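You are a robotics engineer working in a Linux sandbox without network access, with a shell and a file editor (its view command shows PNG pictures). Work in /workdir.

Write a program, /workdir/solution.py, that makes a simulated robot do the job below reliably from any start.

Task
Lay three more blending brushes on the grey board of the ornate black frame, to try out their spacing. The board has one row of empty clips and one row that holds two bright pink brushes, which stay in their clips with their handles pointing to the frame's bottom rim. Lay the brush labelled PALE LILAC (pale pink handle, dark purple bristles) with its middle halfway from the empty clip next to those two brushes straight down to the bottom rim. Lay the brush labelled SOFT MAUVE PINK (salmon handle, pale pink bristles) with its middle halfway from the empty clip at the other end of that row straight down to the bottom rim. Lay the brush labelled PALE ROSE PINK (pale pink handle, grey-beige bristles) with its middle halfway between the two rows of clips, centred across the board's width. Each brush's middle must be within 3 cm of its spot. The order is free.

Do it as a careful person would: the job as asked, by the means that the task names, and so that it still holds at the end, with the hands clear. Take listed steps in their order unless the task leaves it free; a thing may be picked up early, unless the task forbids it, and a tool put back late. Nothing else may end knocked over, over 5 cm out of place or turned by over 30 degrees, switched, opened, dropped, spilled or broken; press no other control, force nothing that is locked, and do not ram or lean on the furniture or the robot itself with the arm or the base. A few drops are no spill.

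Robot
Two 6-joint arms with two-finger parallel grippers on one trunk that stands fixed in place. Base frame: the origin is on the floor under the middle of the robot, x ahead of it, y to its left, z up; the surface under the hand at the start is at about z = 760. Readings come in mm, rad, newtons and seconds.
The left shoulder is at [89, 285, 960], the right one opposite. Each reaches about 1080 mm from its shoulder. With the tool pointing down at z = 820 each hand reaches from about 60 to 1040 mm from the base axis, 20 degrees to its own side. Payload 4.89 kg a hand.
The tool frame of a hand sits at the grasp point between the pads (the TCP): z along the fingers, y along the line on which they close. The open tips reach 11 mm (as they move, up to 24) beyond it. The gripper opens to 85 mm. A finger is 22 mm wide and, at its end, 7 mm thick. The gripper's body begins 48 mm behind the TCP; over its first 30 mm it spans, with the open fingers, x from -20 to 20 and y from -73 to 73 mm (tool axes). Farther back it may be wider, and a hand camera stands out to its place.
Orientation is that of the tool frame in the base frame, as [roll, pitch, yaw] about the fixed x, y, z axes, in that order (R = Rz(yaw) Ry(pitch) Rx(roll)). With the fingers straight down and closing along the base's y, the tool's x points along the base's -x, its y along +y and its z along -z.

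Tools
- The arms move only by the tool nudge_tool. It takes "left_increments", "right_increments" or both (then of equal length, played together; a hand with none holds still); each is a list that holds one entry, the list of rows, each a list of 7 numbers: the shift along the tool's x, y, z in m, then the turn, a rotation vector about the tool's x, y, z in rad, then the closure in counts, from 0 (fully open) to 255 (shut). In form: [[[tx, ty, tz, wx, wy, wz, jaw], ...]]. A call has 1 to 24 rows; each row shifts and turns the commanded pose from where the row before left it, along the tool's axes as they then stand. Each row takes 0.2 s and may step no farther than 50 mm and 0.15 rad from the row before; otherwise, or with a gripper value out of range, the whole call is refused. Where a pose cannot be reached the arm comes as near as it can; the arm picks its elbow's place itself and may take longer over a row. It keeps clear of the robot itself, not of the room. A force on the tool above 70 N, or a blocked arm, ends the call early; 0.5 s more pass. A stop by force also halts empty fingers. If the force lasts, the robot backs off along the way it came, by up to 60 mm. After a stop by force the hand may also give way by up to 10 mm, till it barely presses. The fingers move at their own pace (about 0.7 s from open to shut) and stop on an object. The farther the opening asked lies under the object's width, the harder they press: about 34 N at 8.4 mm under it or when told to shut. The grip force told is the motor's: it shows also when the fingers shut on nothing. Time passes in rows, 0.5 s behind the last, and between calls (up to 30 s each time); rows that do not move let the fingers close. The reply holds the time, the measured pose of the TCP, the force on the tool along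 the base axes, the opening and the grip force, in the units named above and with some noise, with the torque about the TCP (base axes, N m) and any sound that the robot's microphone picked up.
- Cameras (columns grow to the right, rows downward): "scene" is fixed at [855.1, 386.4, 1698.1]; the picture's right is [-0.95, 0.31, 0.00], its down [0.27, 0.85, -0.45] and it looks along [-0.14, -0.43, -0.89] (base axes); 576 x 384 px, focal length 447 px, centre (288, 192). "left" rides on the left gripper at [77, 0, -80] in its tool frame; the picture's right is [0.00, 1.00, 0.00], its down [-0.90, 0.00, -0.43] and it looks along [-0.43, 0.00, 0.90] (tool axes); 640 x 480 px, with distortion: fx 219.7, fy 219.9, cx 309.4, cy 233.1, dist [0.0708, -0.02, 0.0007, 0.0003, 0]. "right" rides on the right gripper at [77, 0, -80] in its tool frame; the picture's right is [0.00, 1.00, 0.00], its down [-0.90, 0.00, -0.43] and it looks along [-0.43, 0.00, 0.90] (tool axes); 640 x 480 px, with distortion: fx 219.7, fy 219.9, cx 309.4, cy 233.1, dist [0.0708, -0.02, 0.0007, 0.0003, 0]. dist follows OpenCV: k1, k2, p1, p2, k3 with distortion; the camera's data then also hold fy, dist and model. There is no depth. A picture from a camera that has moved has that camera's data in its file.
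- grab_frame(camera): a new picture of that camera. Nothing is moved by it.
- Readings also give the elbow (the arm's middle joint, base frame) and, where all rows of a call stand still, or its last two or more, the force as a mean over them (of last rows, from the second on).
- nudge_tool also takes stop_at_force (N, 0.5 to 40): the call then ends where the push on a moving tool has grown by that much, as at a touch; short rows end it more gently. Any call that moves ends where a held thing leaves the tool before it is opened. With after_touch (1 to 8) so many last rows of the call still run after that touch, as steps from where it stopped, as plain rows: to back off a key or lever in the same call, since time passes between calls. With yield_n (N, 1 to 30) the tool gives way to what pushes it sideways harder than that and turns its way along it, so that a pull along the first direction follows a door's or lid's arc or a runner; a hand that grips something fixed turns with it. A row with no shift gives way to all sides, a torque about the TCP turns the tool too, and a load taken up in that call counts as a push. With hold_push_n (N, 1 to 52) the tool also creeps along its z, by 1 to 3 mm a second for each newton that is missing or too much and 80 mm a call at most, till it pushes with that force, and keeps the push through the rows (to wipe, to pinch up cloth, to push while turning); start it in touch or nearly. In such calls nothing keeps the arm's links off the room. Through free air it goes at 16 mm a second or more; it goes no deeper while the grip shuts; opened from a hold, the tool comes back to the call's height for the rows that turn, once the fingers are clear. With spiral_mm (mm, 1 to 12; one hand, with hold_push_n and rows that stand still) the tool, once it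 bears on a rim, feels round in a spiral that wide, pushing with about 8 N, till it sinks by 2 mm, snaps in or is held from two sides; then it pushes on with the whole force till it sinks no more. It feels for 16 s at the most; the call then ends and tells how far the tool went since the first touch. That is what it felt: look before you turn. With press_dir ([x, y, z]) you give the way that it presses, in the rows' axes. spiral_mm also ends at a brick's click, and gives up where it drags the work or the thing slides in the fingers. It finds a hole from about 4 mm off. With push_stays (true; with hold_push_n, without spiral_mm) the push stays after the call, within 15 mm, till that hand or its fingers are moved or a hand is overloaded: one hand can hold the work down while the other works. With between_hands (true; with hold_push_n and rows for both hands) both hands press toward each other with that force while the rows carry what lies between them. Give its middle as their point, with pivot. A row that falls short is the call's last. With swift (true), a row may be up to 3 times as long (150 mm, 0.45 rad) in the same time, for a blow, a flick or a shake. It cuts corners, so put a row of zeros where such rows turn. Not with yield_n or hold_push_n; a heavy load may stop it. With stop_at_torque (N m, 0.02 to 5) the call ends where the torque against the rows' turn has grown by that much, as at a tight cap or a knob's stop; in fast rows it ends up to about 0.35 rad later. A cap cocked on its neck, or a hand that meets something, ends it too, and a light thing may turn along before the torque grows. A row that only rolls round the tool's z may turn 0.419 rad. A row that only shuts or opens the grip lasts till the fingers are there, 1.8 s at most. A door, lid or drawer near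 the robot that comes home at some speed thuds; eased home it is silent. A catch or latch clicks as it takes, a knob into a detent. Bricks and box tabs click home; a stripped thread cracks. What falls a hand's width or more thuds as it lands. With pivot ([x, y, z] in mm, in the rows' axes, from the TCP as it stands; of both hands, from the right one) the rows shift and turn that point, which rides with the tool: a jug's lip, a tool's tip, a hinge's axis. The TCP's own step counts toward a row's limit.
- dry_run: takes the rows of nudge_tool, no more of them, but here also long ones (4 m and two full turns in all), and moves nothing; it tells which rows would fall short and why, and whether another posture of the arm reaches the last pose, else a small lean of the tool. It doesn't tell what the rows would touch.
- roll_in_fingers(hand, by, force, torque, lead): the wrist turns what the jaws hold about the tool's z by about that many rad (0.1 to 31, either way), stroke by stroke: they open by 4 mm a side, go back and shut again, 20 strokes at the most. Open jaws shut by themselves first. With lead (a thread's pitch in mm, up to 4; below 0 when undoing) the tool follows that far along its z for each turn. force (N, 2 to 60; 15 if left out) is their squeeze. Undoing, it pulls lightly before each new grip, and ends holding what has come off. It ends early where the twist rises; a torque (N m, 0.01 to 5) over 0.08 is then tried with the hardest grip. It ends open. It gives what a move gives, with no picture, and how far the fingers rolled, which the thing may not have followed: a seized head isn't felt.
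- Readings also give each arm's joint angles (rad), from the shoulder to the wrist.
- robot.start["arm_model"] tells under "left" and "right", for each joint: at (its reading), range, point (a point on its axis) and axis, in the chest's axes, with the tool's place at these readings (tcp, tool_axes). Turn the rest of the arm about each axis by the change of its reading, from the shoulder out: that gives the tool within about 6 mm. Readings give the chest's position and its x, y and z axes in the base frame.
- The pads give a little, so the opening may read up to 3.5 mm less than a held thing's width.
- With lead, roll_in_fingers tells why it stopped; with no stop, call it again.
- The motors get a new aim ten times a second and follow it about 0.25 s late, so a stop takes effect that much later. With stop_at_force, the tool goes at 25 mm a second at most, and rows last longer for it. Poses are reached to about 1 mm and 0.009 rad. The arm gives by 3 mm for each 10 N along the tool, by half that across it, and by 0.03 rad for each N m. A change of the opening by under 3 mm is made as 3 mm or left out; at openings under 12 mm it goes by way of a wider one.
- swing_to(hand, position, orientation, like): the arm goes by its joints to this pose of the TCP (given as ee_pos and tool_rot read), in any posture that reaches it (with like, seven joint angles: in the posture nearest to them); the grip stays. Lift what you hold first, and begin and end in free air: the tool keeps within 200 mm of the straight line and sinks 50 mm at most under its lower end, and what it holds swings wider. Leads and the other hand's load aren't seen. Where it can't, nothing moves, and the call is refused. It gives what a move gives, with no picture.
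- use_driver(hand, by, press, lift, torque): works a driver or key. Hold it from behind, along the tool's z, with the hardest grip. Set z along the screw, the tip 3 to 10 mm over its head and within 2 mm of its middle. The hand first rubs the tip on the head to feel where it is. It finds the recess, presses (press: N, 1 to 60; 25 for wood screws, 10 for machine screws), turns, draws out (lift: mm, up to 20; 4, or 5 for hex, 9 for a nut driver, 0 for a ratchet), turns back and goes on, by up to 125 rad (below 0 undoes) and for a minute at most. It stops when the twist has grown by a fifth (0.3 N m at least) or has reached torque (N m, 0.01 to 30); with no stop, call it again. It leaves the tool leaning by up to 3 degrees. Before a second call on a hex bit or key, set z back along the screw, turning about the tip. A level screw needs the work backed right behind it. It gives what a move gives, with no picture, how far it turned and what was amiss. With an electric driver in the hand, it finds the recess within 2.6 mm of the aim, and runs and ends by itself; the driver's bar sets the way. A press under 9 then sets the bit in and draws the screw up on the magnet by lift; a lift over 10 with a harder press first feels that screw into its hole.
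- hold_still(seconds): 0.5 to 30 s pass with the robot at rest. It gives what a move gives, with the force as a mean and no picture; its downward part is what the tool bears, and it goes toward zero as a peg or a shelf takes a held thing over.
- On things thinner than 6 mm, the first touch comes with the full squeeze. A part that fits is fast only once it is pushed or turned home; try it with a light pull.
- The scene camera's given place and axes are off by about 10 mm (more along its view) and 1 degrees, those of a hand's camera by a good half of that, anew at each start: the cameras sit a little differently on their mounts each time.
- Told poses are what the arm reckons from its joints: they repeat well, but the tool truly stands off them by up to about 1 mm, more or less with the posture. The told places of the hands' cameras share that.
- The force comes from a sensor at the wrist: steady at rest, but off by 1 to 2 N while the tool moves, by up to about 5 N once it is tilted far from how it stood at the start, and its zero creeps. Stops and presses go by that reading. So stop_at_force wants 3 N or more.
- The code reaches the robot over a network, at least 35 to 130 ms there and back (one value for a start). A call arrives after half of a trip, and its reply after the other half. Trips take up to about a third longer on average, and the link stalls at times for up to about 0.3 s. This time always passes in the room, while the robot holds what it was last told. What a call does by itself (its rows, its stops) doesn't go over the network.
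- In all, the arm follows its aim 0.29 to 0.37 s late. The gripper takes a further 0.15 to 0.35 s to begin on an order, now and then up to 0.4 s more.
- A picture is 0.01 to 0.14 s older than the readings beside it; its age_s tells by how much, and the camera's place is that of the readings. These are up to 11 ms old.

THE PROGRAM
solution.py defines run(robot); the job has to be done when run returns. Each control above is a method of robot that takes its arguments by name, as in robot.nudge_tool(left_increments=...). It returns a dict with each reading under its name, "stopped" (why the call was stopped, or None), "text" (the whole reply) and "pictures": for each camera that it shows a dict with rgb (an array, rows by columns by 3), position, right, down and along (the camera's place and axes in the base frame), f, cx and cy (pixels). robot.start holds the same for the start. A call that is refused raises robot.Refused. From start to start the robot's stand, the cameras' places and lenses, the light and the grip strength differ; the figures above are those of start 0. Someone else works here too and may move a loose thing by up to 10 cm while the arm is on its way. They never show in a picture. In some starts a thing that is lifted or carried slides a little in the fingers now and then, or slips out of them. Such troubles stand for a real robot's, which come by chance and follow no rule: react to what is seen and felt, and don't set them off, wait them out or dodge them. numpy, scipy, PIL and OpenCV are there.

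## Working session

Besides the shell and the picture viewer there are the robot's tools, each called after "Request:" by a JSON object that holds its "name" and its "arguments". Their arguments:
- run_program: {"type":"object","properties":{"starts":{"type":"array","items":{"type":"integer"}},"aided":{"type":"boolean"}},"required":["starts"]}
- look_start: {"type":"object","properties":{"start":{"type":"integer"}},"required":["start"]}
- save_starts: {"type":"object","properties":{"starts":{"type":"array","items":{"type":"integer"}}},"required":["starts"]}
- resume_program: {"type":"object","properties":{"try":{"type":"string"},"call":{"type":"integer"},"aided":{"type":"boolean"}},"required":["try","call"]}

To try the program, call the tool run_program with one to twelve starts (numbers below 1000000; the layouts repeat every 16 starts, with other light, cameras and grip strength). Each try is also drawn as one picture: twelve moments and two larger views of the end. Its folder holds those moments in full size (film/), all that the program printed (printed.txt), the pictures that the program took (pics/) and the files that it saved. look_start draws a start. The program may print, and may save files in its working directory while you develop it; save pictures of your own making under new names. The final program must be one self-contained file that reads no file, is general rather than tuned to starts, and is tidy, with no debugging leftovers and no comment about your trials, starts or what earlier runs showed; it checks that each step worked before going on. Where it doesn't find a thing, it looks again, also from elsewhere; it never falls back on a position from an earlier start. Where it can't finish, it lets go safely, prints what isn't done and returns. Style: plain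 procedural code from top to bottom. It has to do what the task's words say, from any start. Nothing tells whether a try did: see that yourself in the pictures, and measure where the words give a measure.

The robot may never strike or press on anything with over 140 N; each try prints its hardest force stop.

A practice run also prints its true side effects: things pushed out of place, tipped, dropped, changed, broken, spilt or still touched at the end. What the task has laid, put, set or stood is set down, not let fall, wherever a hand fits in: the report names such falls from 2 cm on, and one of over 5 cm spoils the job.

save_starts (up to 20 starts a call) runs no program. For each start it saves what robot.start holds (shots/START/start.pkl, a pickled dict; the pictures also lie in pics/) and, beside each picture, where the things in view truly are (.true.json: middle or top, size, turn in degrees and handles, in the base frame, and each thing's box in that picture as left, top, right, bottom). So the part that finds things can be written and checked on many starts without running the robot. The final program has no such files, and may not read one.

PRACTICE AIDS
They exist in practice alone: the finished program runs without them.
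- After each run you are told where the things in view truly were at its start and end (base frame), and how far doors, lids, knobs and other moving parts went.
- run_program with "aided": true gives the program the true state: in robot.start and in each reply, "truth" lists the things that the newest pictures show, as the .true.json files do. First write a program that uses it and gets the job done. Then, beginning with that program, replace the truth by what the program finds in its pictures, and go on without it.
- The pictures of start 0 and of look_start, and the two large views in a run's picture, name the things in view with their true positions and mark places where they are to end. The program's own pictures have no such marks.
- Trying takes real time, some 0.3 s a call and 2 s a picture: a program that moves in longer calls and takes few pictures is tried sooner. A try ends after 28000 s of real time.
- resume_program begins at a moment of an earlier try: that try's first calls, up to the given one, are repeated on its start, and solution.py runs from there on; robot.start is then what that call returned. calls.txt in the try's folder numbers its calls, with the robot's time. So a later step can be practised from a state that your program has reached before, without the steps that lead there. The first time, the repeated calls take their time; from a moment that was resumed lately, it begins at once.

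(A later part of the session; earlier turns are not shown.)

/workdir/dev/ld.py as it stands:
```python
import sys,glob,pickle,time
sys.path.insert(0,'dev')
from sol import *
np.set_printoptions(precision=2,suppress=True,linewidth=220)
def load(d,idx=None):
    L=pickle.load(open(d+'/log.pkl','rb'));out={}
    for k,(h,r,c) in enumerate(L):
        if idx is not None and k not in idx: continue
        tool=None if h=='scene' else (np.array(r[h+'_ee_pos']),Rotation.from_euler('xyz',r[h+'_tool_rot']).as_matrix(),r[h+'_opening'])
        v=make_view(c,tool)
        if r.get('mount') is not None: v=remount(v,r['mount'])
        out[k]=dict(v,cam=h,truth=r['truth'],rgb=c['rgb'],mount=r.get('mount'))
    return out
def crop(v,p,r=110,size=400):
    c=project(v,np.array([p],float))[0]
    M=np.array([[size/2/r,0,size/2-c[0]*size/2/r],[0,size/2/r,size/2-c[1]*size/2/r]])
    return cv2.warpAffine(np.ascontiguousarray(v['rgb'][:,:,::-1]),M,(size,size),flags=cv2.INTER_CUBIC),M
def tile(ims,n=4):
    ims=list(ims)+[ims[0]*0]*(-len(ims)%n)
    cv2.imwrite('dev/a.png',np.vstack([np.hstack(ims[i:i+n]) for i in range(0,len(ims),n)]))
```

```bash
cd /workdir; cat dev/p2.py
```

```text
# ------------------------------------------------------------------ the arms

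def tool_axes(yaw, tilt, lean):
    """The tool with its camera behind it and its fingers pointing forward by tilt and left by lean."""
    return Rotation.from_euler("ZXY", [yaw, lean, -tilt]).as_matrix() * [-1, 1, -1]


def tool_pose(job, hand):
    now = job["now"]
    return np.array(now[hand + "_ee_pos"], float), Rotation.from_euler("xyz", now[hand + "_tool_rot"]).as_matrix()


def tool_angles(job, hand):
    yaw, lean, tilt = Rotation.from_matrix(tool_pose(job, hand)[1] * [-1, 1, -1]).as_euler("ZXY")
    return np.array([yaw, -tilt, lean])


def opening(job, hand):
    return job["now"][hand + "_opening"]


def tip_drop(tilt):
    """How far the lowest corner of the fingers is under the TCP."""
    return TIP_REACH * np.cos(tilt) + FINGER_HALF_WIDTH * abs(np.sin(tilt))


def shoulder(job, hand):
    start = job["robot"].start
    return np.add(start["arm_model"][hand]["point"][0], start["chest position"])


def reaches(job, hand, place, angles):
    """Whether the arm gets to this pose with every joint well inside its range."""
    if abs(angles[0]) > 2.7:
        return False
    start = job["robot"].start
    model, chest = start["arm_model"][hand], np.array(start["chest axes"], float)
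    joints = [i for i, axis in enumerate(model["axis"]) if any(axis)]
    at, limits, points, axes = (np.array(model[key], float)[joints] for key in ("at", "range", "point", "axis"))
    goal, goal_axes = chest @ (np.asarray(place) - start["chest position"]), chest @ tool_axes(*angles)
    change = np.zeros(len(joints))
    for _ in range(30):
        turn, shift, lines = np.eye(3), np.zeros(3), []
        for point, axis, step in zip(points, axes, Rotation.from_rotvec(axes * change[:, None]).as_matrix()):
            lines.append((turn @ point + shift, turn @ axis))
            turn, shift = turn @ step, shift + turn @ (point - step @ point)
        tcp = turn @ model["tcp"] + shift
        twist = Rotation.from_matrix(goal_axes @ np.array(model["tool_axes"]) @ turn.T).as_rotvec()
        miss = np.r_[(goal - tcp) / 300, twist]
        if np.linalg.norm(miss) < 1e-3:
            return bool(((at + change > limits[:, 0] + 0.25) & (at + change < limits[:, 1] - 0.25)).all())
        pivots, ways = np.array(lines).transpose(1, 0, 2)
        jacobian = np.c_[np.cross(ways, tcp - pivots) / 300, ways]
        move = jacobian @ np.linalg.solve(jacobian.T @ jacobian + 1e-3 * np.eye(6), miss)
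        change += move * min(1, 0.3 / np.abs(move).max())
    return False


def nudge(job, hand, rows, **options):
    """Play the rows; tells why they were stopped, or None."""
    jaw = float(np.clip(255 * (1 - job["grip"][hand] / WIDE_OPEN), 0, 255))
    rows = [[float(value) for value in row] + [jaw] for row in rows]
    for first in range(0, len(rows), 24):
        job["now"] = job["robot"].nudge_tool(**{hand + "_increments": [rows[first:first + 24]]}, **options)
        if job["now"]["stopped"]:
            return job["now"]["stopped"]
    return None


def straight_rows(job, hand, goal, angles, step):
    (place, axes), first = tool_pose(job, hand), tool_angles(job, hand)
    count = int(max(np.linalg.norm(goal - place) / step, np.linalg.norm(angles - first) / 0.11)) + 1
    rows = []
    for i in range(1, count + 1):
        turn = Rotation.from_matrix(axes.T @ tool_axes(*(first + (angles - first) * i / count))).as_rotvec()
        turn *= min(1, 0.145 / max(np.linalg.norm(turn), 1e-9))
        rows.append([*(axes.T @ (goal - place) / count / 1000), *turn])
        axes = axes @ Rotation.from_rotvec(turn).as_matrix()
    return rows


def holding(job, hand):
    return job["grip"][hand] == 0 and opening(job, hand) > 3


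def go(job, hand, goal, angles, step=40.0):
    """Move straight through free air. Ends early if the fingers lose what they hold."""
    for _ in range(2):
        stopped = nudge(job, hand, straight_rows(job, hand, goal, angles, step))
        if stopped and "left the tool" in stopped:
            nudge(job, hand, np.zeros((3, 6)))
            if not holding(job, hand):
                return
        elif stopped:
            raise RuntimeError(f"the {hand} arm was {stopped}")
        elif np.linalg.norm(tool_pose(job, hand)[0] - goal) < 4:
            return
    raise RuntimeError(f"the {hand} arm did not get to {np.round(goal)}")


def rise(job, hand, z):
    """Go up to this height, along the fingers if they lean sideways."""
    place, angles = tool_pose(job, hand)[0], tool_angles(job, hand)
    up = heading(angles[0], 0.0, angles[2])[:, 2]
    if place[2] < z - 0.5:
        go(job, hand, place + up * (z - place[2]) / up[2], angles, 15.0)


def feel_down(job, hand, goal, angles):
    """Sink slowly to the goal, or till the hand touches something; tells whether it did."""
    return nudge(job, hand, straight_rows(job, hand, goal, angles, 3.0), stop_at_force=TOUCH_FORCE) is not None


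def grip(job, hand, width):
    job["grip"][hand] = width
    if abs(opening(job, hand) - width) > 1.5:
        nudge(job, hand, np.zeros((1, 6)))


def release(job, hand):
    """Open just enough to free a brush and lift the fingers clear of it."""
    if job["grip"][hand] == 0:
        rise(job, hand, tool_pose(job, hand)[0][2] + 4 * abs(tool_angles(job, hand)[2]))
        grip(job, hand, max(opening(job, hand) + 8, 18))
    rise(job, hand, CARRY_Z + 45)


def park(job, hand):
    """Set down whatever the hand still holds and take it out of the way."""
    if holding(job, hand):
        feel_down(job, hand, np.r_[tool_pose(job, hand)[0][:2], TABLE_Z + TIP_REACH - 5], tool_angles(job, hand))
    release(job, hand)
    job["grip"][hand] = WIDE_OPEN
    go(job, hand, np.array([540, 400 * SIDE[hand], TABLE_Z + 220]), np.zeros(3))


def photograph(job, hand):
    """A view by the hand's camera, once the arm has come to rest."""
    job["now"] = job["robot"].hold_still(seconds=0.5)
    picture = job["robot"].grab_frame(camera=hand)["pictures"][hand]
    view = make_view(picture, (*tool_pose(job, hand), opening(job, hand)))
    return remount(view, job["mount"].get(hand, np.zeros(6)))


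def look_from(job, hand, eye, yaw):
    """A picture looking down from eye, or from as near to it as the arm reaches."""
    yaw = float(np.clip(wrap(yaw), -2.4, 2.4))
    inward = (shoulder(job, hand) - eye) * [1, 1, 0]
    inward /= np.linalg.norm(inward)
    for back in range(0, 400, 20):
        angles = (yaw, min(back / 500, 0.3) * max(-inward @ heading(yaw)[:, 0], 0), 0.0)
        place = eye + back * inward - tool_axes(*angles) @ job["camera"][hand]
        if reaches(job, hand, place, angles):
            job["grip"][hand] = WIDE_OPEN
            go(job, hand, place, angles)
            grip(job, hand, WIDE_OPEN)
            return photograph(job, hand)
    raise RuntimeError(f"the {hand} camera cannot be brought over {eye.round()}")


def look_closely(job, hand, pose):
    """Two views of a brush's place, from its left and its right."""
    back = -50 if abs(pose[3]) < 2.4 else 50
    eyes = [np.r_[pose[:2], TABLE_Z + 180] + heading(pose[3]) @ [back, across, 0] for across in (-40, 40)]
    eyes.sort(key=lambda eye: np.linalg.norm(eye - tool_pose(job, hand)[0]))
    return [look_from(job, hand, eye, pose[3] + np.pi * (back > 0)) for eye in eyes][::-1]


# ------------------------------------------------------------------ the plan

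def pose_on_board(board, pose):
    """A brush's pose in the base frame, from its pose in the board's axes."""
    return np.r_[on_board(board, *pose[:3]), wrap(pose[3] + board["yaw"]), pose[4:]]


def clip_distance(clips, local):
    """How far places on the board are from the nearest clip's tongue."""
    over = np.abs(local[..., None, :2] - clips) - CLIP_TONGUE
    return np.linalg.norm(np.maximum(over, 0), axis=-1).min(-1)


def find_pink(views, board):
    """The poses of the bright pink brushes on the board."""
    poses = find_brushes(views, on_board(board, board["length"] / 4, 0, AXIS_HEIGHT), board["width"] / 2)
    return np.array([pose for pose in poses
                     if brush_colours(views, pose)[0] > 0.25 and beyond_board(board, pose[:3]) < 0][:2])


def read_board(views, board, pink):
    """The clips, the two pink brushes and the three spots, in the board's axes; None if unclear."""
    if len(pink) != 2:
        return None
    clips = find_clips(views, board, pink)
    pink = np.array([np.r_[to_board(board, pose[:3])[:2], AXIS_HEIGHT, pose[3] - board["yaw"], 0, 0] for pose in pink])
    is_lower = clips[:, 0] < pink[:, 0].mean() + HALF_LENGTH
    rows = []
    for group in (clips[is_lower], clips[~is_lower]):
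        level = np.abs(group[:, :1] - group[:, 0]) < 7
        if len(group) < 3 or level.sum(1).max() < 3:
            return None
        rows.append(group[level[np.argmax(level.sum(1))]])
    lower, upper = rows

    # Even gaps from the pink brushes to the far rim show that no clip was overlooked.
    away = -np.sign(pink[:, 1].mean())
    lower = lower[np.argsort(away * lower[:, 1])]
    gaps = np.diff(np.r_[(away * pink[:, 1]).max(), away * lower[:, 1], board["width"] / 2])
    if gaps.max() > 1.5 * gaps[1:-1].min() or gaps.min() < 0.55 * np.median(gaps):
        return None
    spots = {LILAC: lower[0] * [0.5, 1], MAUVE: lower[-1] * [0.5, 1],
             ROSE: np.array([(lower[:, 0].mean() + upper[:, 0].mean()) / 2, 0])}
    return {"clips": np.r_[lower, upper, [[lower[0, 0], v] for v in pink[:, 1]]], "pink": pink, "spots": spots}


def locate_board(job, views):
    """Find the board anew in these views; tells whether it was found."""
    board = find_board(views)
    if board is not None:
        board, share = fit_board(views, board, resize=True)
        if share > 0.7:
            job["board"] = board
            return True
    return False


def first_sight(job, hand):
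    """Roughly where the board is: by the scene camera, else by the hand's."""
    board = find_board([make_view(job["robot"].grab_frame(camera="scene")["pictures"]["scene"])])
    for x, y in ((750, 0), (750, 250), (500, 0), (500, 250)):
        if board is None:
            board = find_board([look_from(job, hand, np.array([x, y * SIDE[hand], TABLE_Z + 380]), 0.0)])
    if board is None:
        raise RuntimeError("the frame was not found")
    return board


def survey(job, hand):
    """Look at the frame from several sides, to learn how the hand's camera sits and what is on the board."""
    side = SIDE[hand]
    eyes = ((0, 210, 200, 0), (100, 230, 165, -75), (50, 80, 165, 55), (20, 0, 230, 0), (60, 20, 150, -10))
    for extra in (0, 20, -15):
        board = first_sight(job, hand)
        views = [look_from(job, hand, on_board(board, u - extra, side * v, height + abs(extra)), side * np.radians(yaw))
                 for u, v, height, yaw in eyes]
        error = mount_error(views, board)
        if error is None or not locate_board(job, [remount(view, error) for view in views]):
            continue
        pink = max((find_pink([remount(view, error)], job["board"]) for view in views[-2:]), key=len)

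        # The pink brushes lie flat on the board, which tells the camera's height more exactly.
        if len(pink):
            views += look_closely(job, hand, np.r_[pink[:, :3].mean(0), pink[0, 3:]])
            closer = find_pink([remount(view, error) for view in views[-2:]], job["board"])
            if len(closer) == 2:
                pink = closer
                error[:3] -= views[0]["axes"][2] * (pink[:, 2].mean() - TABLE_Z - BOARD_HEIGHT - AXIS_HEIGHT)
        views = [remount(view, error) for view in views]
        if locate_board(job, views):
            job["layout"] = job["layout"] or read_board(views, job["board"], pink)
            if job["layout"]:
                job["mount"][hand] = error
                return
    raise RuntimeError("the board and its clips could not be measured")


def flat_pose(board, clips, spot, taken, best_yaw):
    """The pose nearest to the spot in which a brush lies flat on the board, clear of rim, clips and brushes.

    A brush is longer than the way from a clip to the rim, so its neck may pass between two clips."""
    steps = np.arange(-110, 111.0)
    local = grid([*spot, 0], 0.0, steps, steps)
    free = np.min([clip_distance(clips, local)] + [brush_distance(pose, local) - 2 for pose in taken], axis=0)
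    inside = -beyond_board(dict(board, origin=np.zeros(3), yaw=0.0), local)
    shifts = local[..., :2].reshape(-1, 2) - spot
    shifts = shifts[np.linalg.norm(shifts, axis=1) < PLAN_RADIUS]
    s = np.arange(-72.5, 73, 2.5)
    radius = np.minimum(half_width(s), HALF_LENGTH - np.abs(s))
    rim_margin = np.where(s < -65, -2.5, 2.5)
    best, best_cost = None, np.inf
    for yaw in best_yaw + np.radians(np.arange(-30, 31)):
        cells = np.moveaxis(shifts[:, None] + np.outer(s, heading(yaw)[:2, 0]) - steps[0], 2, 0)
        to_things, to_rim = (ndimage.map_coordinates(field, cells, order=1) - radius for field in (free, inside))
        room = to_things.min(1)
        cost = (np.linalg.norm(shifts, axis=1) + 3 * abs(yaw - best_yaw) - 0.5 * np.minimum(room, 8)
                + 10 * np.maximum(2.5 - room, 0) + 10 * np.maximum(rim_margin - to_rim, 0).max(1))
        if cost.min() < best_cost:
            best, best_cost = np.r_[spot + shifts[np.argmin(cost)], AXIS_HEIGHT, yaw, 0, 0], cost.min()
    return best


def plan_goals(job, hand, name):
    """Settle where this brush is to lie, in the board's axes. The two tight spots get their room first."""
    board, layout = job["board"], job["layout"]
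    for each in (LILAC, MAUVE, name):
        if each not in job["goals"]:
            spot = layout["spots"][each]
            way = on_board(board, *spot) - shoulder(job, hand)
            best_yaw = wrap(np.arctan2(way[1], way[0]) - board["yaw"]) if each == ROSE else 0.0
            taken = [*layout["pink"], *job["goals"].values()]
            job["goals"][each] = flat_pose(board, layout["clips"], spot, taken, best_yaw)


def floor_height(job, view, points, others):
    """The height of whatever a finger would come down on at these points."""
    board = job["board"]
    beyond = beyond_board(board, points)
    top, seen = sample(view, points * [1, 1, 0] + [0, 0, TABLE_Z + BOARD_HEIGHT])
    height = np.where(beyond < 2, TABLE_Z + BOARD_HEIGHT, TABLE_Z)
    ornament = (beyond < 1.6 * FRAME_WIDTH) & seen & (top[..., 2] < 0.2)
    height[(beyond >= 2) & ((beyond < 20) | ornament)] = TABLE_Z + FRAME_HEIGHT
    height[clip_distance(job["layout"]["clips"], to_board(board, points)) < 1] = TABLE_Z + BOARD_HEIGHT + CLIP_HEIGHT
    for pose in others + [pose_on_board(board, pose) for pose in job["layout"]["pink"]]:
        s = (points - pose[:3]) @ heading(pose[3])[:, 0]
        crest = pose[2] + s * np.tan(pose[4]) + np.where(s > HEAD_START, HEAD_TOP, half_thick(s))
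        height = np.where(brush_distance(pose, points) < 0.5, np.maximum(height, crest), height)
    return height


def core(pose, station):
    """The middle of the brush's cross-section at this station."""
    return pose[:3] + heading(*pose[3:]) @ [station, 0, (station > HEAD_START) * (HEAD_TOP - AXIS_HEIGHT) / 2]


def grasp_place(pose, station, tilt):
    """The TCP's place for fingers astride the brush at this station, as deep as its handle's underside."""
    ahead = heading(pose[3])[:, 0] * TIP_REACH * np.sin(tilt)
    return core(pose, station) - ahead + [0, 0, tip_drop(tilt) - AXIS_HEIGHT]


def choose_grasp(job, hand, view, pose, others, goal, failed):
    """A grip near the middle, with room for the fingers, that the arm reaches here and at the goal; or None.

    A brush that has rolled over is to be set down with a lean, so that it tips back onto its flat side."""
    options = []
    for station, margin in itertools.product(GRIP_STATIONS, (4.5, 2.5)):
        along = station + np.linspace(-1, 1, 13) * (FINGER_HALF_WIDTH + 1)
        half = half_width(along[1:-1]).max()
        across = np.linspace(0, half + margin + FINGER_THICK + 1, 14)
        floor = floor_height(job, view, grid(pose[:3], pose[3], along, np.r_[-across, across]), others).max()
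        in_the_way = max(floor + 3 - core(pose, station)[2], 0)
        misses = sum(abs(station - other) < 7 for other in failed)
        cost = abs(station) / 6 + in_the_way * (2 + in_the_way) - 1.5 * margin + 12 * misses
        options.append((cost, station, 2 * (half + margin), floor - in_the_way))
    leans = (-np.sign(pose[5]) * LEAN, 0.0) if abs(pose[5]) > 0.5 else (0.0,)
    for (_, station, width, floor), lean, tilt in itertools.product(sorted(options), leans, TILTS):
        pick_tilt = min(tilt + pose[4], TILTS[-1] + 0.04)
        if (reaches(job, hand, grasp_place(goal, station, tilt) + [0, 0, 50], (goal[3], tilt, 0.0))
                and reaches(job, hand, grasp_place(goal, station, tilt) + [0, 0, 50], (goal[3], tilt, 1.15 * lean))
                and reaches(job, hand, grasp_place(pose, station, pick_tilt) + [0, 0, 50], (pose[3], pick_tilt, 0.0))):
            return {"station": station, "width": width, "floor": floor,
                    "pick_tilt": pick_tilt, "tilt": tilt, "lean": lean}
    return None


# ------------------------------------------------------------------- the job

def surface_z(job, place):
    """About how high a brush's axis lies at this place."""
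    return TABLE_Z + AXIS_HEIGHT + np.interp(beyond_board(job["board"], place), [-20, 10, 45, FRAME_WIDTH + 10],
                                             [BOARD_HEIGHT, FRAME_HEIGHT - 2, FRAME_HEIGHT - 4, 0])


def resting(job, pose):
    """The pose with neither handle nor head sunk into the table or the board."""
    ends = pose[:3] + np.outer([-50, 50], heading(*pose[3:])[:, 0])
    z = np.maximum(ends[:, 2], TABLE_Z + AXIS_HEIGHT + BOARD_HEIGHT * (beyond_board(job["board"], ends) < 0))
    return np.r_[pose[:2], z.mean(), pose[3], np.arcsin((z[1] - z[0]) / 100), pose[5]]


def pick_out(job, views, place, radius, name):
    """The pose of the named brush around a place, or None, and the poses of the other brushes there."""
    centre = np.r_[place[:2], surface_z(job, place[:3])]
    poses = find_brushes(views, centre, radius)
    own = next((pose for pose in poses if is_brush(views, pose, name)), None)
    if own is None and name in job["loose"]:
        own = find_loose(views, centre, radius, name)
    return own, [pose for pose in poses if own is None or not overlaps(pose, own)]


def look_over(job, hand, place):
    """A view of a place from well above."""
    return look_from(job, hand, np.array([place[0] - 85, place[1], TABLE_Z + 270]), 0.0)


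def measure_brush(job, hand, name, pose):
    """Find the brush at or around its last known pose: (its pose, the poses of its neighbours, a view), or None."""
    last_known = pose[:3]
    for offset in (None, (0, 0), (-60, 0), (0, 90), (0, -90), (90, 0)):
        if offset is not None:
            place = last_known + [*offset, 0]
            pose, _ = pick_out(job, [look_over(job, hand, place)], place, 170, name)
        for _ in range(2):
            if pose is None:
                break
            aim, views = pose, look_closely(job, hand, pose)
            pose, others = pick_out(job, views, aim, 115, name)
            if pose is not None and np.linalg.norm(pose[:2] - aim[:2]) < 30 and abs(wrap(pose[3] - aim[3])) < 0.6:
                return resting(job, pose), others, views[0]
    return None


def check_board(job, hand, view):
    """The board as this view shows it; if the frame is not where it was, it is found again."""
    board, share = fit_board([view], job["board"], resize=False)
    if share > 0.6:
        return board
    if not locate_board(job, [view]):
        place, angles = tool_pose(job, hand)[0], tool_angles(job, hand)
        go(job, hand, place + heading(angles[0]) @ [-90, 0, 110], angles, 25.0)
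        found = locate_board(job, [photograph(job, hand)])
        go(job, hand, place, angles, 25.0)
        if not found:
            raise RuntimeError("the frame is no longer where it was")
    return job["board"]


def off_spot(job, board, name, pose):
    """How far the brush's middle is from its spot."""
    middle = pose[:3] + heading(*pose[3:])[:, 2] * (HEAD_TOP - AXIS_HEIGHT) / 2
    return np.linalg.norm(to_board(board, middle)[:2] - job["layout"]["spots"][name])


def allowed_miss(job, name):
    return max(np.linalg.norm(job["goals"][name][:2] - job["layout"]["spots"][name]) + 3.5, 12)


def lies_flat(pose):
    """Whether a brush rests on the board with one of its broad faces, not on edge or propped up."""
    low = pose[2] + 50 * abs(pose[4]) < TABLE_Z + BOARD_HEIGHT + AXIS_HEIGHT + 4
    return abs(pose[5]) > 2.7 or (abs(pose[5]) < 0.5 and low)


def in_tool(job, hand, pose):
    """A brush's middle and axes in the tool's axes."""
    place, axes = tool_pose(job, hand)
    return (pose[:3] - place) @ axes, axes.T @ heading(*pose[3:])


def held_pose(job, hand, hold):
    place, axes = tool_pose(job, hand)
    return np.r_[place + axes @ hold[0], Rotation.from_matrix(axes @ hold[1]).as_euler("ZYX") * [1, -1, 1]]


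def pick_up(job, hand, name, pose, grasp):
    """Grip the brush. Tells how it then lies in the tool, or "moved" or "missed"."""
    station, tilt = grasp["station"], grasp["pick_tilt"]
    job["grip"][hand] = grasp["width"]
    place = grasp_place(pose, station, tilt)
    go(job, hand, np.r_[place[:2], max(place[2] + 35, CARRY_Z + tip_drop(tilt))], (pose[3], tilt, 0.0))
    grip(job, hand, grasp["width"])
    seen, share = fit_brush([photograph(job, hand)], pose, COLOURS[name], LEEWAY_LEVEL)
    if share < 0.45 or np.linalg.norm(seen[:2] - pose[:2]) > 7:
        return "moved"
    pose, place, angles = seen, grasp_place(seen, station, tilt), (seen[3], tilt, 0.0)
    touched = feel_down(job, hand, place - [0, 0, 6], angles)
    z = tool_pose(job, hand)[0][2]
    if z > place[2] + AXIS_HEIGHT - 1:
        return "missed"
    z = max(z + 1.2 if touched else place[2] - 2, grasp["floor"] + tip_drop(tilt) - 0.5)
    go(job, hand, np.r_[place[:2], z], angles)
    seen, share = fit_brush([photograph(job, hand)], pose, COLOURS[name], LEEWAY_LEVEL)
    if share < 0.35 or np.linalg.norm(seen[:2] - pose[:2]) > 7:
        return "moved"
    grip(job, hand, 0)
    job["loose"].add(name)
    if not 4 < opening(job, hand) < grasp["width"] - 2:
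        return "missed"

    # The pads centre the brush and square it, flat or on edge; the opening tells which.
    under_pads = station + np.linspace(-1, 1, 5) * FINGER_HALF_WIDTH
    on_edge = opening(job, hand) < (half_width(under_pads) + half_thick(under_pads)).max() - 1.2
    roll = np.sign(seen[5]) * np.pi / 2 if on_edge else np.pi * round(seen[5] / np.pi)
    middle, axes = in_tool(job, hand, np.r_[seen[:3], tool_angles(job, hand)[0], seen[4], roll])
    return middle * [1, 0, 1], axes


def bring_over(hold, goal, tilt, lean):
    """The TCP's place and the tool's angles that put the held brush at the goal."""
    way = tool_axes(0.0, tilt, lean) @ hold[1][:, 0]
    angles = (goal[3] - np.arctan2(way[1], way[0]), tilt, lean)
    return goal[:3] - tool_axes(*angles) @ hold[0], angles


def carry_and_lay(job, hand, name, hold, grasp):
    """Carry the brush low to its goal and set it down by touch. Tells where it was last in the fingers."""
    tilt, board = grasp["tilt"], job["board"]
    rolled = abs(held_pose(job, hand, hold)[5]) > 1
    hover = max(CARRY_Z + tip_drop(tilt), tool_pose(job, hand)[0][2] + 25)
    for attempt in range(3):
        rise(job, hand, hover)
        place, angles = bring_over(hold, pose_on_board(board, job["goals"][name]), tilt, 0.0)
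        if holding(job, hand):
            go(job, hand, np.r_[place[:2], hover], angles, 25.0)
        if not holding(job, hand):
            break

        # The brush may have slid in the fingers, and the frame may have been moved.
        view, width = photograph(job, hand), opening(job, hand)
        seen, share = fit_brush([view], held_pose(job, hand, hold), COLOURS[name], LEEWAY_HELD)
        if share > 0.35:
            hold = in_tool(job, hand, seen)
        board = check_board(job, hand, view)
        aim, angles = bring_over(hold, pose_on_board(board, job["goals"][name]), tilt, rolled * grasp["lean"])
        if np.linalg.norm(aim[:2] - place[:2]) > 20 and attempt < 2:
            continue
        if holding(job, hand):
            go(job, hand, aim + [0, 0, CLIP_HEIGHT + 9 + 6 * rolled], angles, 10.0)
        if holding(job, hand):
            feel_down(job, hand, aim - [0, 0, 8], angles)
        is_down = tool_pose(job, hand)[0][2] < aim[2] + 5 + 10 * rolled and abs(opening(job, hand) - width) < 1
        if is_down or not holding(job, hand):
            break
    return held_pose(job, hand, hold)


def lay_brush(job, hand, name, pose):
    """Bring the brush to its spot, again and again if need be, till it is seen to lie there."""
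    plan_goals(job, hand, name)
    failed, propped = [], 0
    for attempts_left in range(10, -1, -1):
        found = measure_brush(job, hand, name, pose)
        if found is None:
            return
        pose, others, view = found
        at_spot = False
        if beyond_board(job["board"], pose[:3]) < 0:
            miss = off_spot(job, check_board(job, hand, view), name, pose)
            at_spot = miss < allowed_miss(job, name)
        grasp = choose_grasp(job, hand, view, pose, others, pose_on_board(job["board"], job["goals"][name]), failed)
        can_go_on = grasp is not None and attempts_left > 0
        if at_spot and (lies_flat(pose) or propped == 2 or not can_go_on):
            job["laid"][name] = (pose, miss)
            return
        if not can_go_on:
            return
        propped += at_spot
        hold = pick_up(job, hand, name, pose, grasp)
        if hold == "missed":
            failed.append(grasp["station"])
        elif hold != "moved":
            pose, failed = carry_and_lay(job, hand, name, hold, grasp), []
            if not holding(job, hand):
                print(f"{name} slipped out of the fingers; looking for it.")
        release(job, hand)


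def look_for(job, hand, names, widely):
    """Rough poses of the named brushes that lie on this hand's side of the frame or on it."""
    beside = job["board"]["width"] / 2 + FRAME_WIDTH + 50
    places = [(60, beside)] + widely * [(80, 30), (-90, beside), (200, beside), (60, beside + 170), (-170, 60)]
    found = {}
    for u, v in places:
        if len(found) < len(names):
            place = on_board(job["board"], u, v * SIDE[hand])
            view = look_over(job, hand, place)
            for name in names:
                pose = None if name in found else pick_out(job, [view], place, 170, name)[0]
                if pose is not None:
                    found[name] = pose
    return found


def check_laid(job, hand):
    """Look once more at the brushes on the board, and strike off any that has left its spot."""
    view = look_from(job, hand, on_board(job["board"], 50, 0, 210), 0.0)
    board = check_board(job, hand, view)
    for name, (pose, _) in list(job["laid"].items()):
        pose, share = fit_brush([view], pose, COLOURS[name], LEEWAY_LEVEL)
        miss = off_spot(job, board, name, pose)
        job["laid"][name] = (pose, miss)
        if share < 0.35 or miss > allowed_miss(job, name) + 2:
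            del job["laid"][name]


def run(robot):
    job = {"robot": robot, "now": robot.start, "grip": {hand: WIDE_OPEN for hand in SIDE}, "camera": {}, "mount": {},
           "board": None, "layout": None, "goals": {}, "laid": {}, "loose": set()}
    for hand in SIDE:
        place, axes = tool_pose(job, hand)
        job["camera"][hand] = (robot.start["pictures"][hand]["position"] - place) @ axes

    # The hands take turns; from its second turn on, a hand searches farther afield and for fallen brushes.
    try:
        park(job, "right")
        for turn, hand in enumerate(list(SIDE) * 3):
            wanted = [name for name in COLOURS if name not in job["laid"]]
            if not wanted:
                break
            if turn > 1:
                job["loose"].update(wanted)
            try:
                if hand not in job["mount"]:
                    survey(job, hand)
                for name, pose in look_for(job, hand, wanted, widely=turn > 1).items():
                    lay_brush(job, hand, name, pose)
                if len(job["laid"]) == len(COLOURS):
                    check_laid(job, hand)
            except (RuntimeError, robot.Refused) as trouble:
                print(f"Interrupted: {trouble}.")
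                job["mount"].pop(hand, None)
            park(job, hand)
    except (RuntimeError, robot.Refused) as trouble:
        print(f"Stopped: {trouble}.")

    for name in COLOURS:
        if name in job["laid"]:
            pose, miss = job["laid"][name]
            print(f"{name} lies {'flat' if lies_flat(pose) else 'tilted'} on the board, {miss:.0f} mm from its spot.")
        else:
            print(f"NOT DONE: {name} was not seen to lie at its spot.")
```

```bash
cd /workdir; cat dev/p1.py dev/p2.py > solution.py; python3 - <<'E'
import ast,re
src=open('solution.py').read()
t=ast.parse(src)
names=[n.id for n in ast.walk(t) if isinstance(n,ast.Name) and isinstance(n.ctx,ast.Load)]
for n in t.body:
    if isinstance(n,ast.FunctionDef):
        if n.name not in names: print('unused fn',n.name)
        loads={m.id for m in ast.walk(n) if isinstance(m,ast.Name) and isinstance(m.ctx,ast.Load)}
        stores={m.id for m in ast.walk(n) if isinstance(m,ast.Name) and isinstance(m.ctx,ast.Store)}|{a.arg for a in n.args.args}
        u=stores-loads-{'_'}
        if u: print(n.name,u)
    if isinstance(n,ast.Assign):
        for m in ast.walk(n.targets[0]):
            if isinstance(m,ast.Name) and m.id not in names: print('unused const',m.id)
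import builtins
defined={m.id for m in ast.walk(t) if isinstance(m,ast.Name) and isinstance(m.ctx,ast.Store)}|{m.name for m in ast.walk(t) if isinstance(m,(ast.FunctionDef,ast.ExceptHandler))}|{m.arg for m in ast.walk(t) if isinstance(m,ast.arg)}|{(a.asname or a.name) for m in ast.walk(t) if isinstance(m,(ast.Import,ast.ImportFrom)) for a in m.names}|set(dir(builtins))
print('undefined',set(names)-defined)
print(max(len(l) for l in src.splitlines()), len(src.splitlines()))
print(re.findall(r'DEBUG|LOG|open\(|imwrite|truth',src))
E
cp solution.py dev/final_v4.py; cp solution.py dev/sol.py; timeout 500 python3 dev/bench.py 0 7 25
```

```text
unused fn run
undefined set()
120 1193
[]
0
7
25
ok 0 007/14 [10, 9] ROSE T[816.0, 176.0, 772.0] -11.0/0 far2 e[-0.  0. -0.] dy-0 roll0
ok 7 007/18 [42, 41] LILA T[819.0, -79.0, 781.0] 17.0/0 far5 e[-0. -0. -1.] dy-0 roll0
ok 25 008/13 [62, 61] LILA T[840.0, -111.0, 784.0] 24.0/83 far21 e[ 0. -0.  1.] dy0 roll-83
{'ok': 3} cpu 4.3
```

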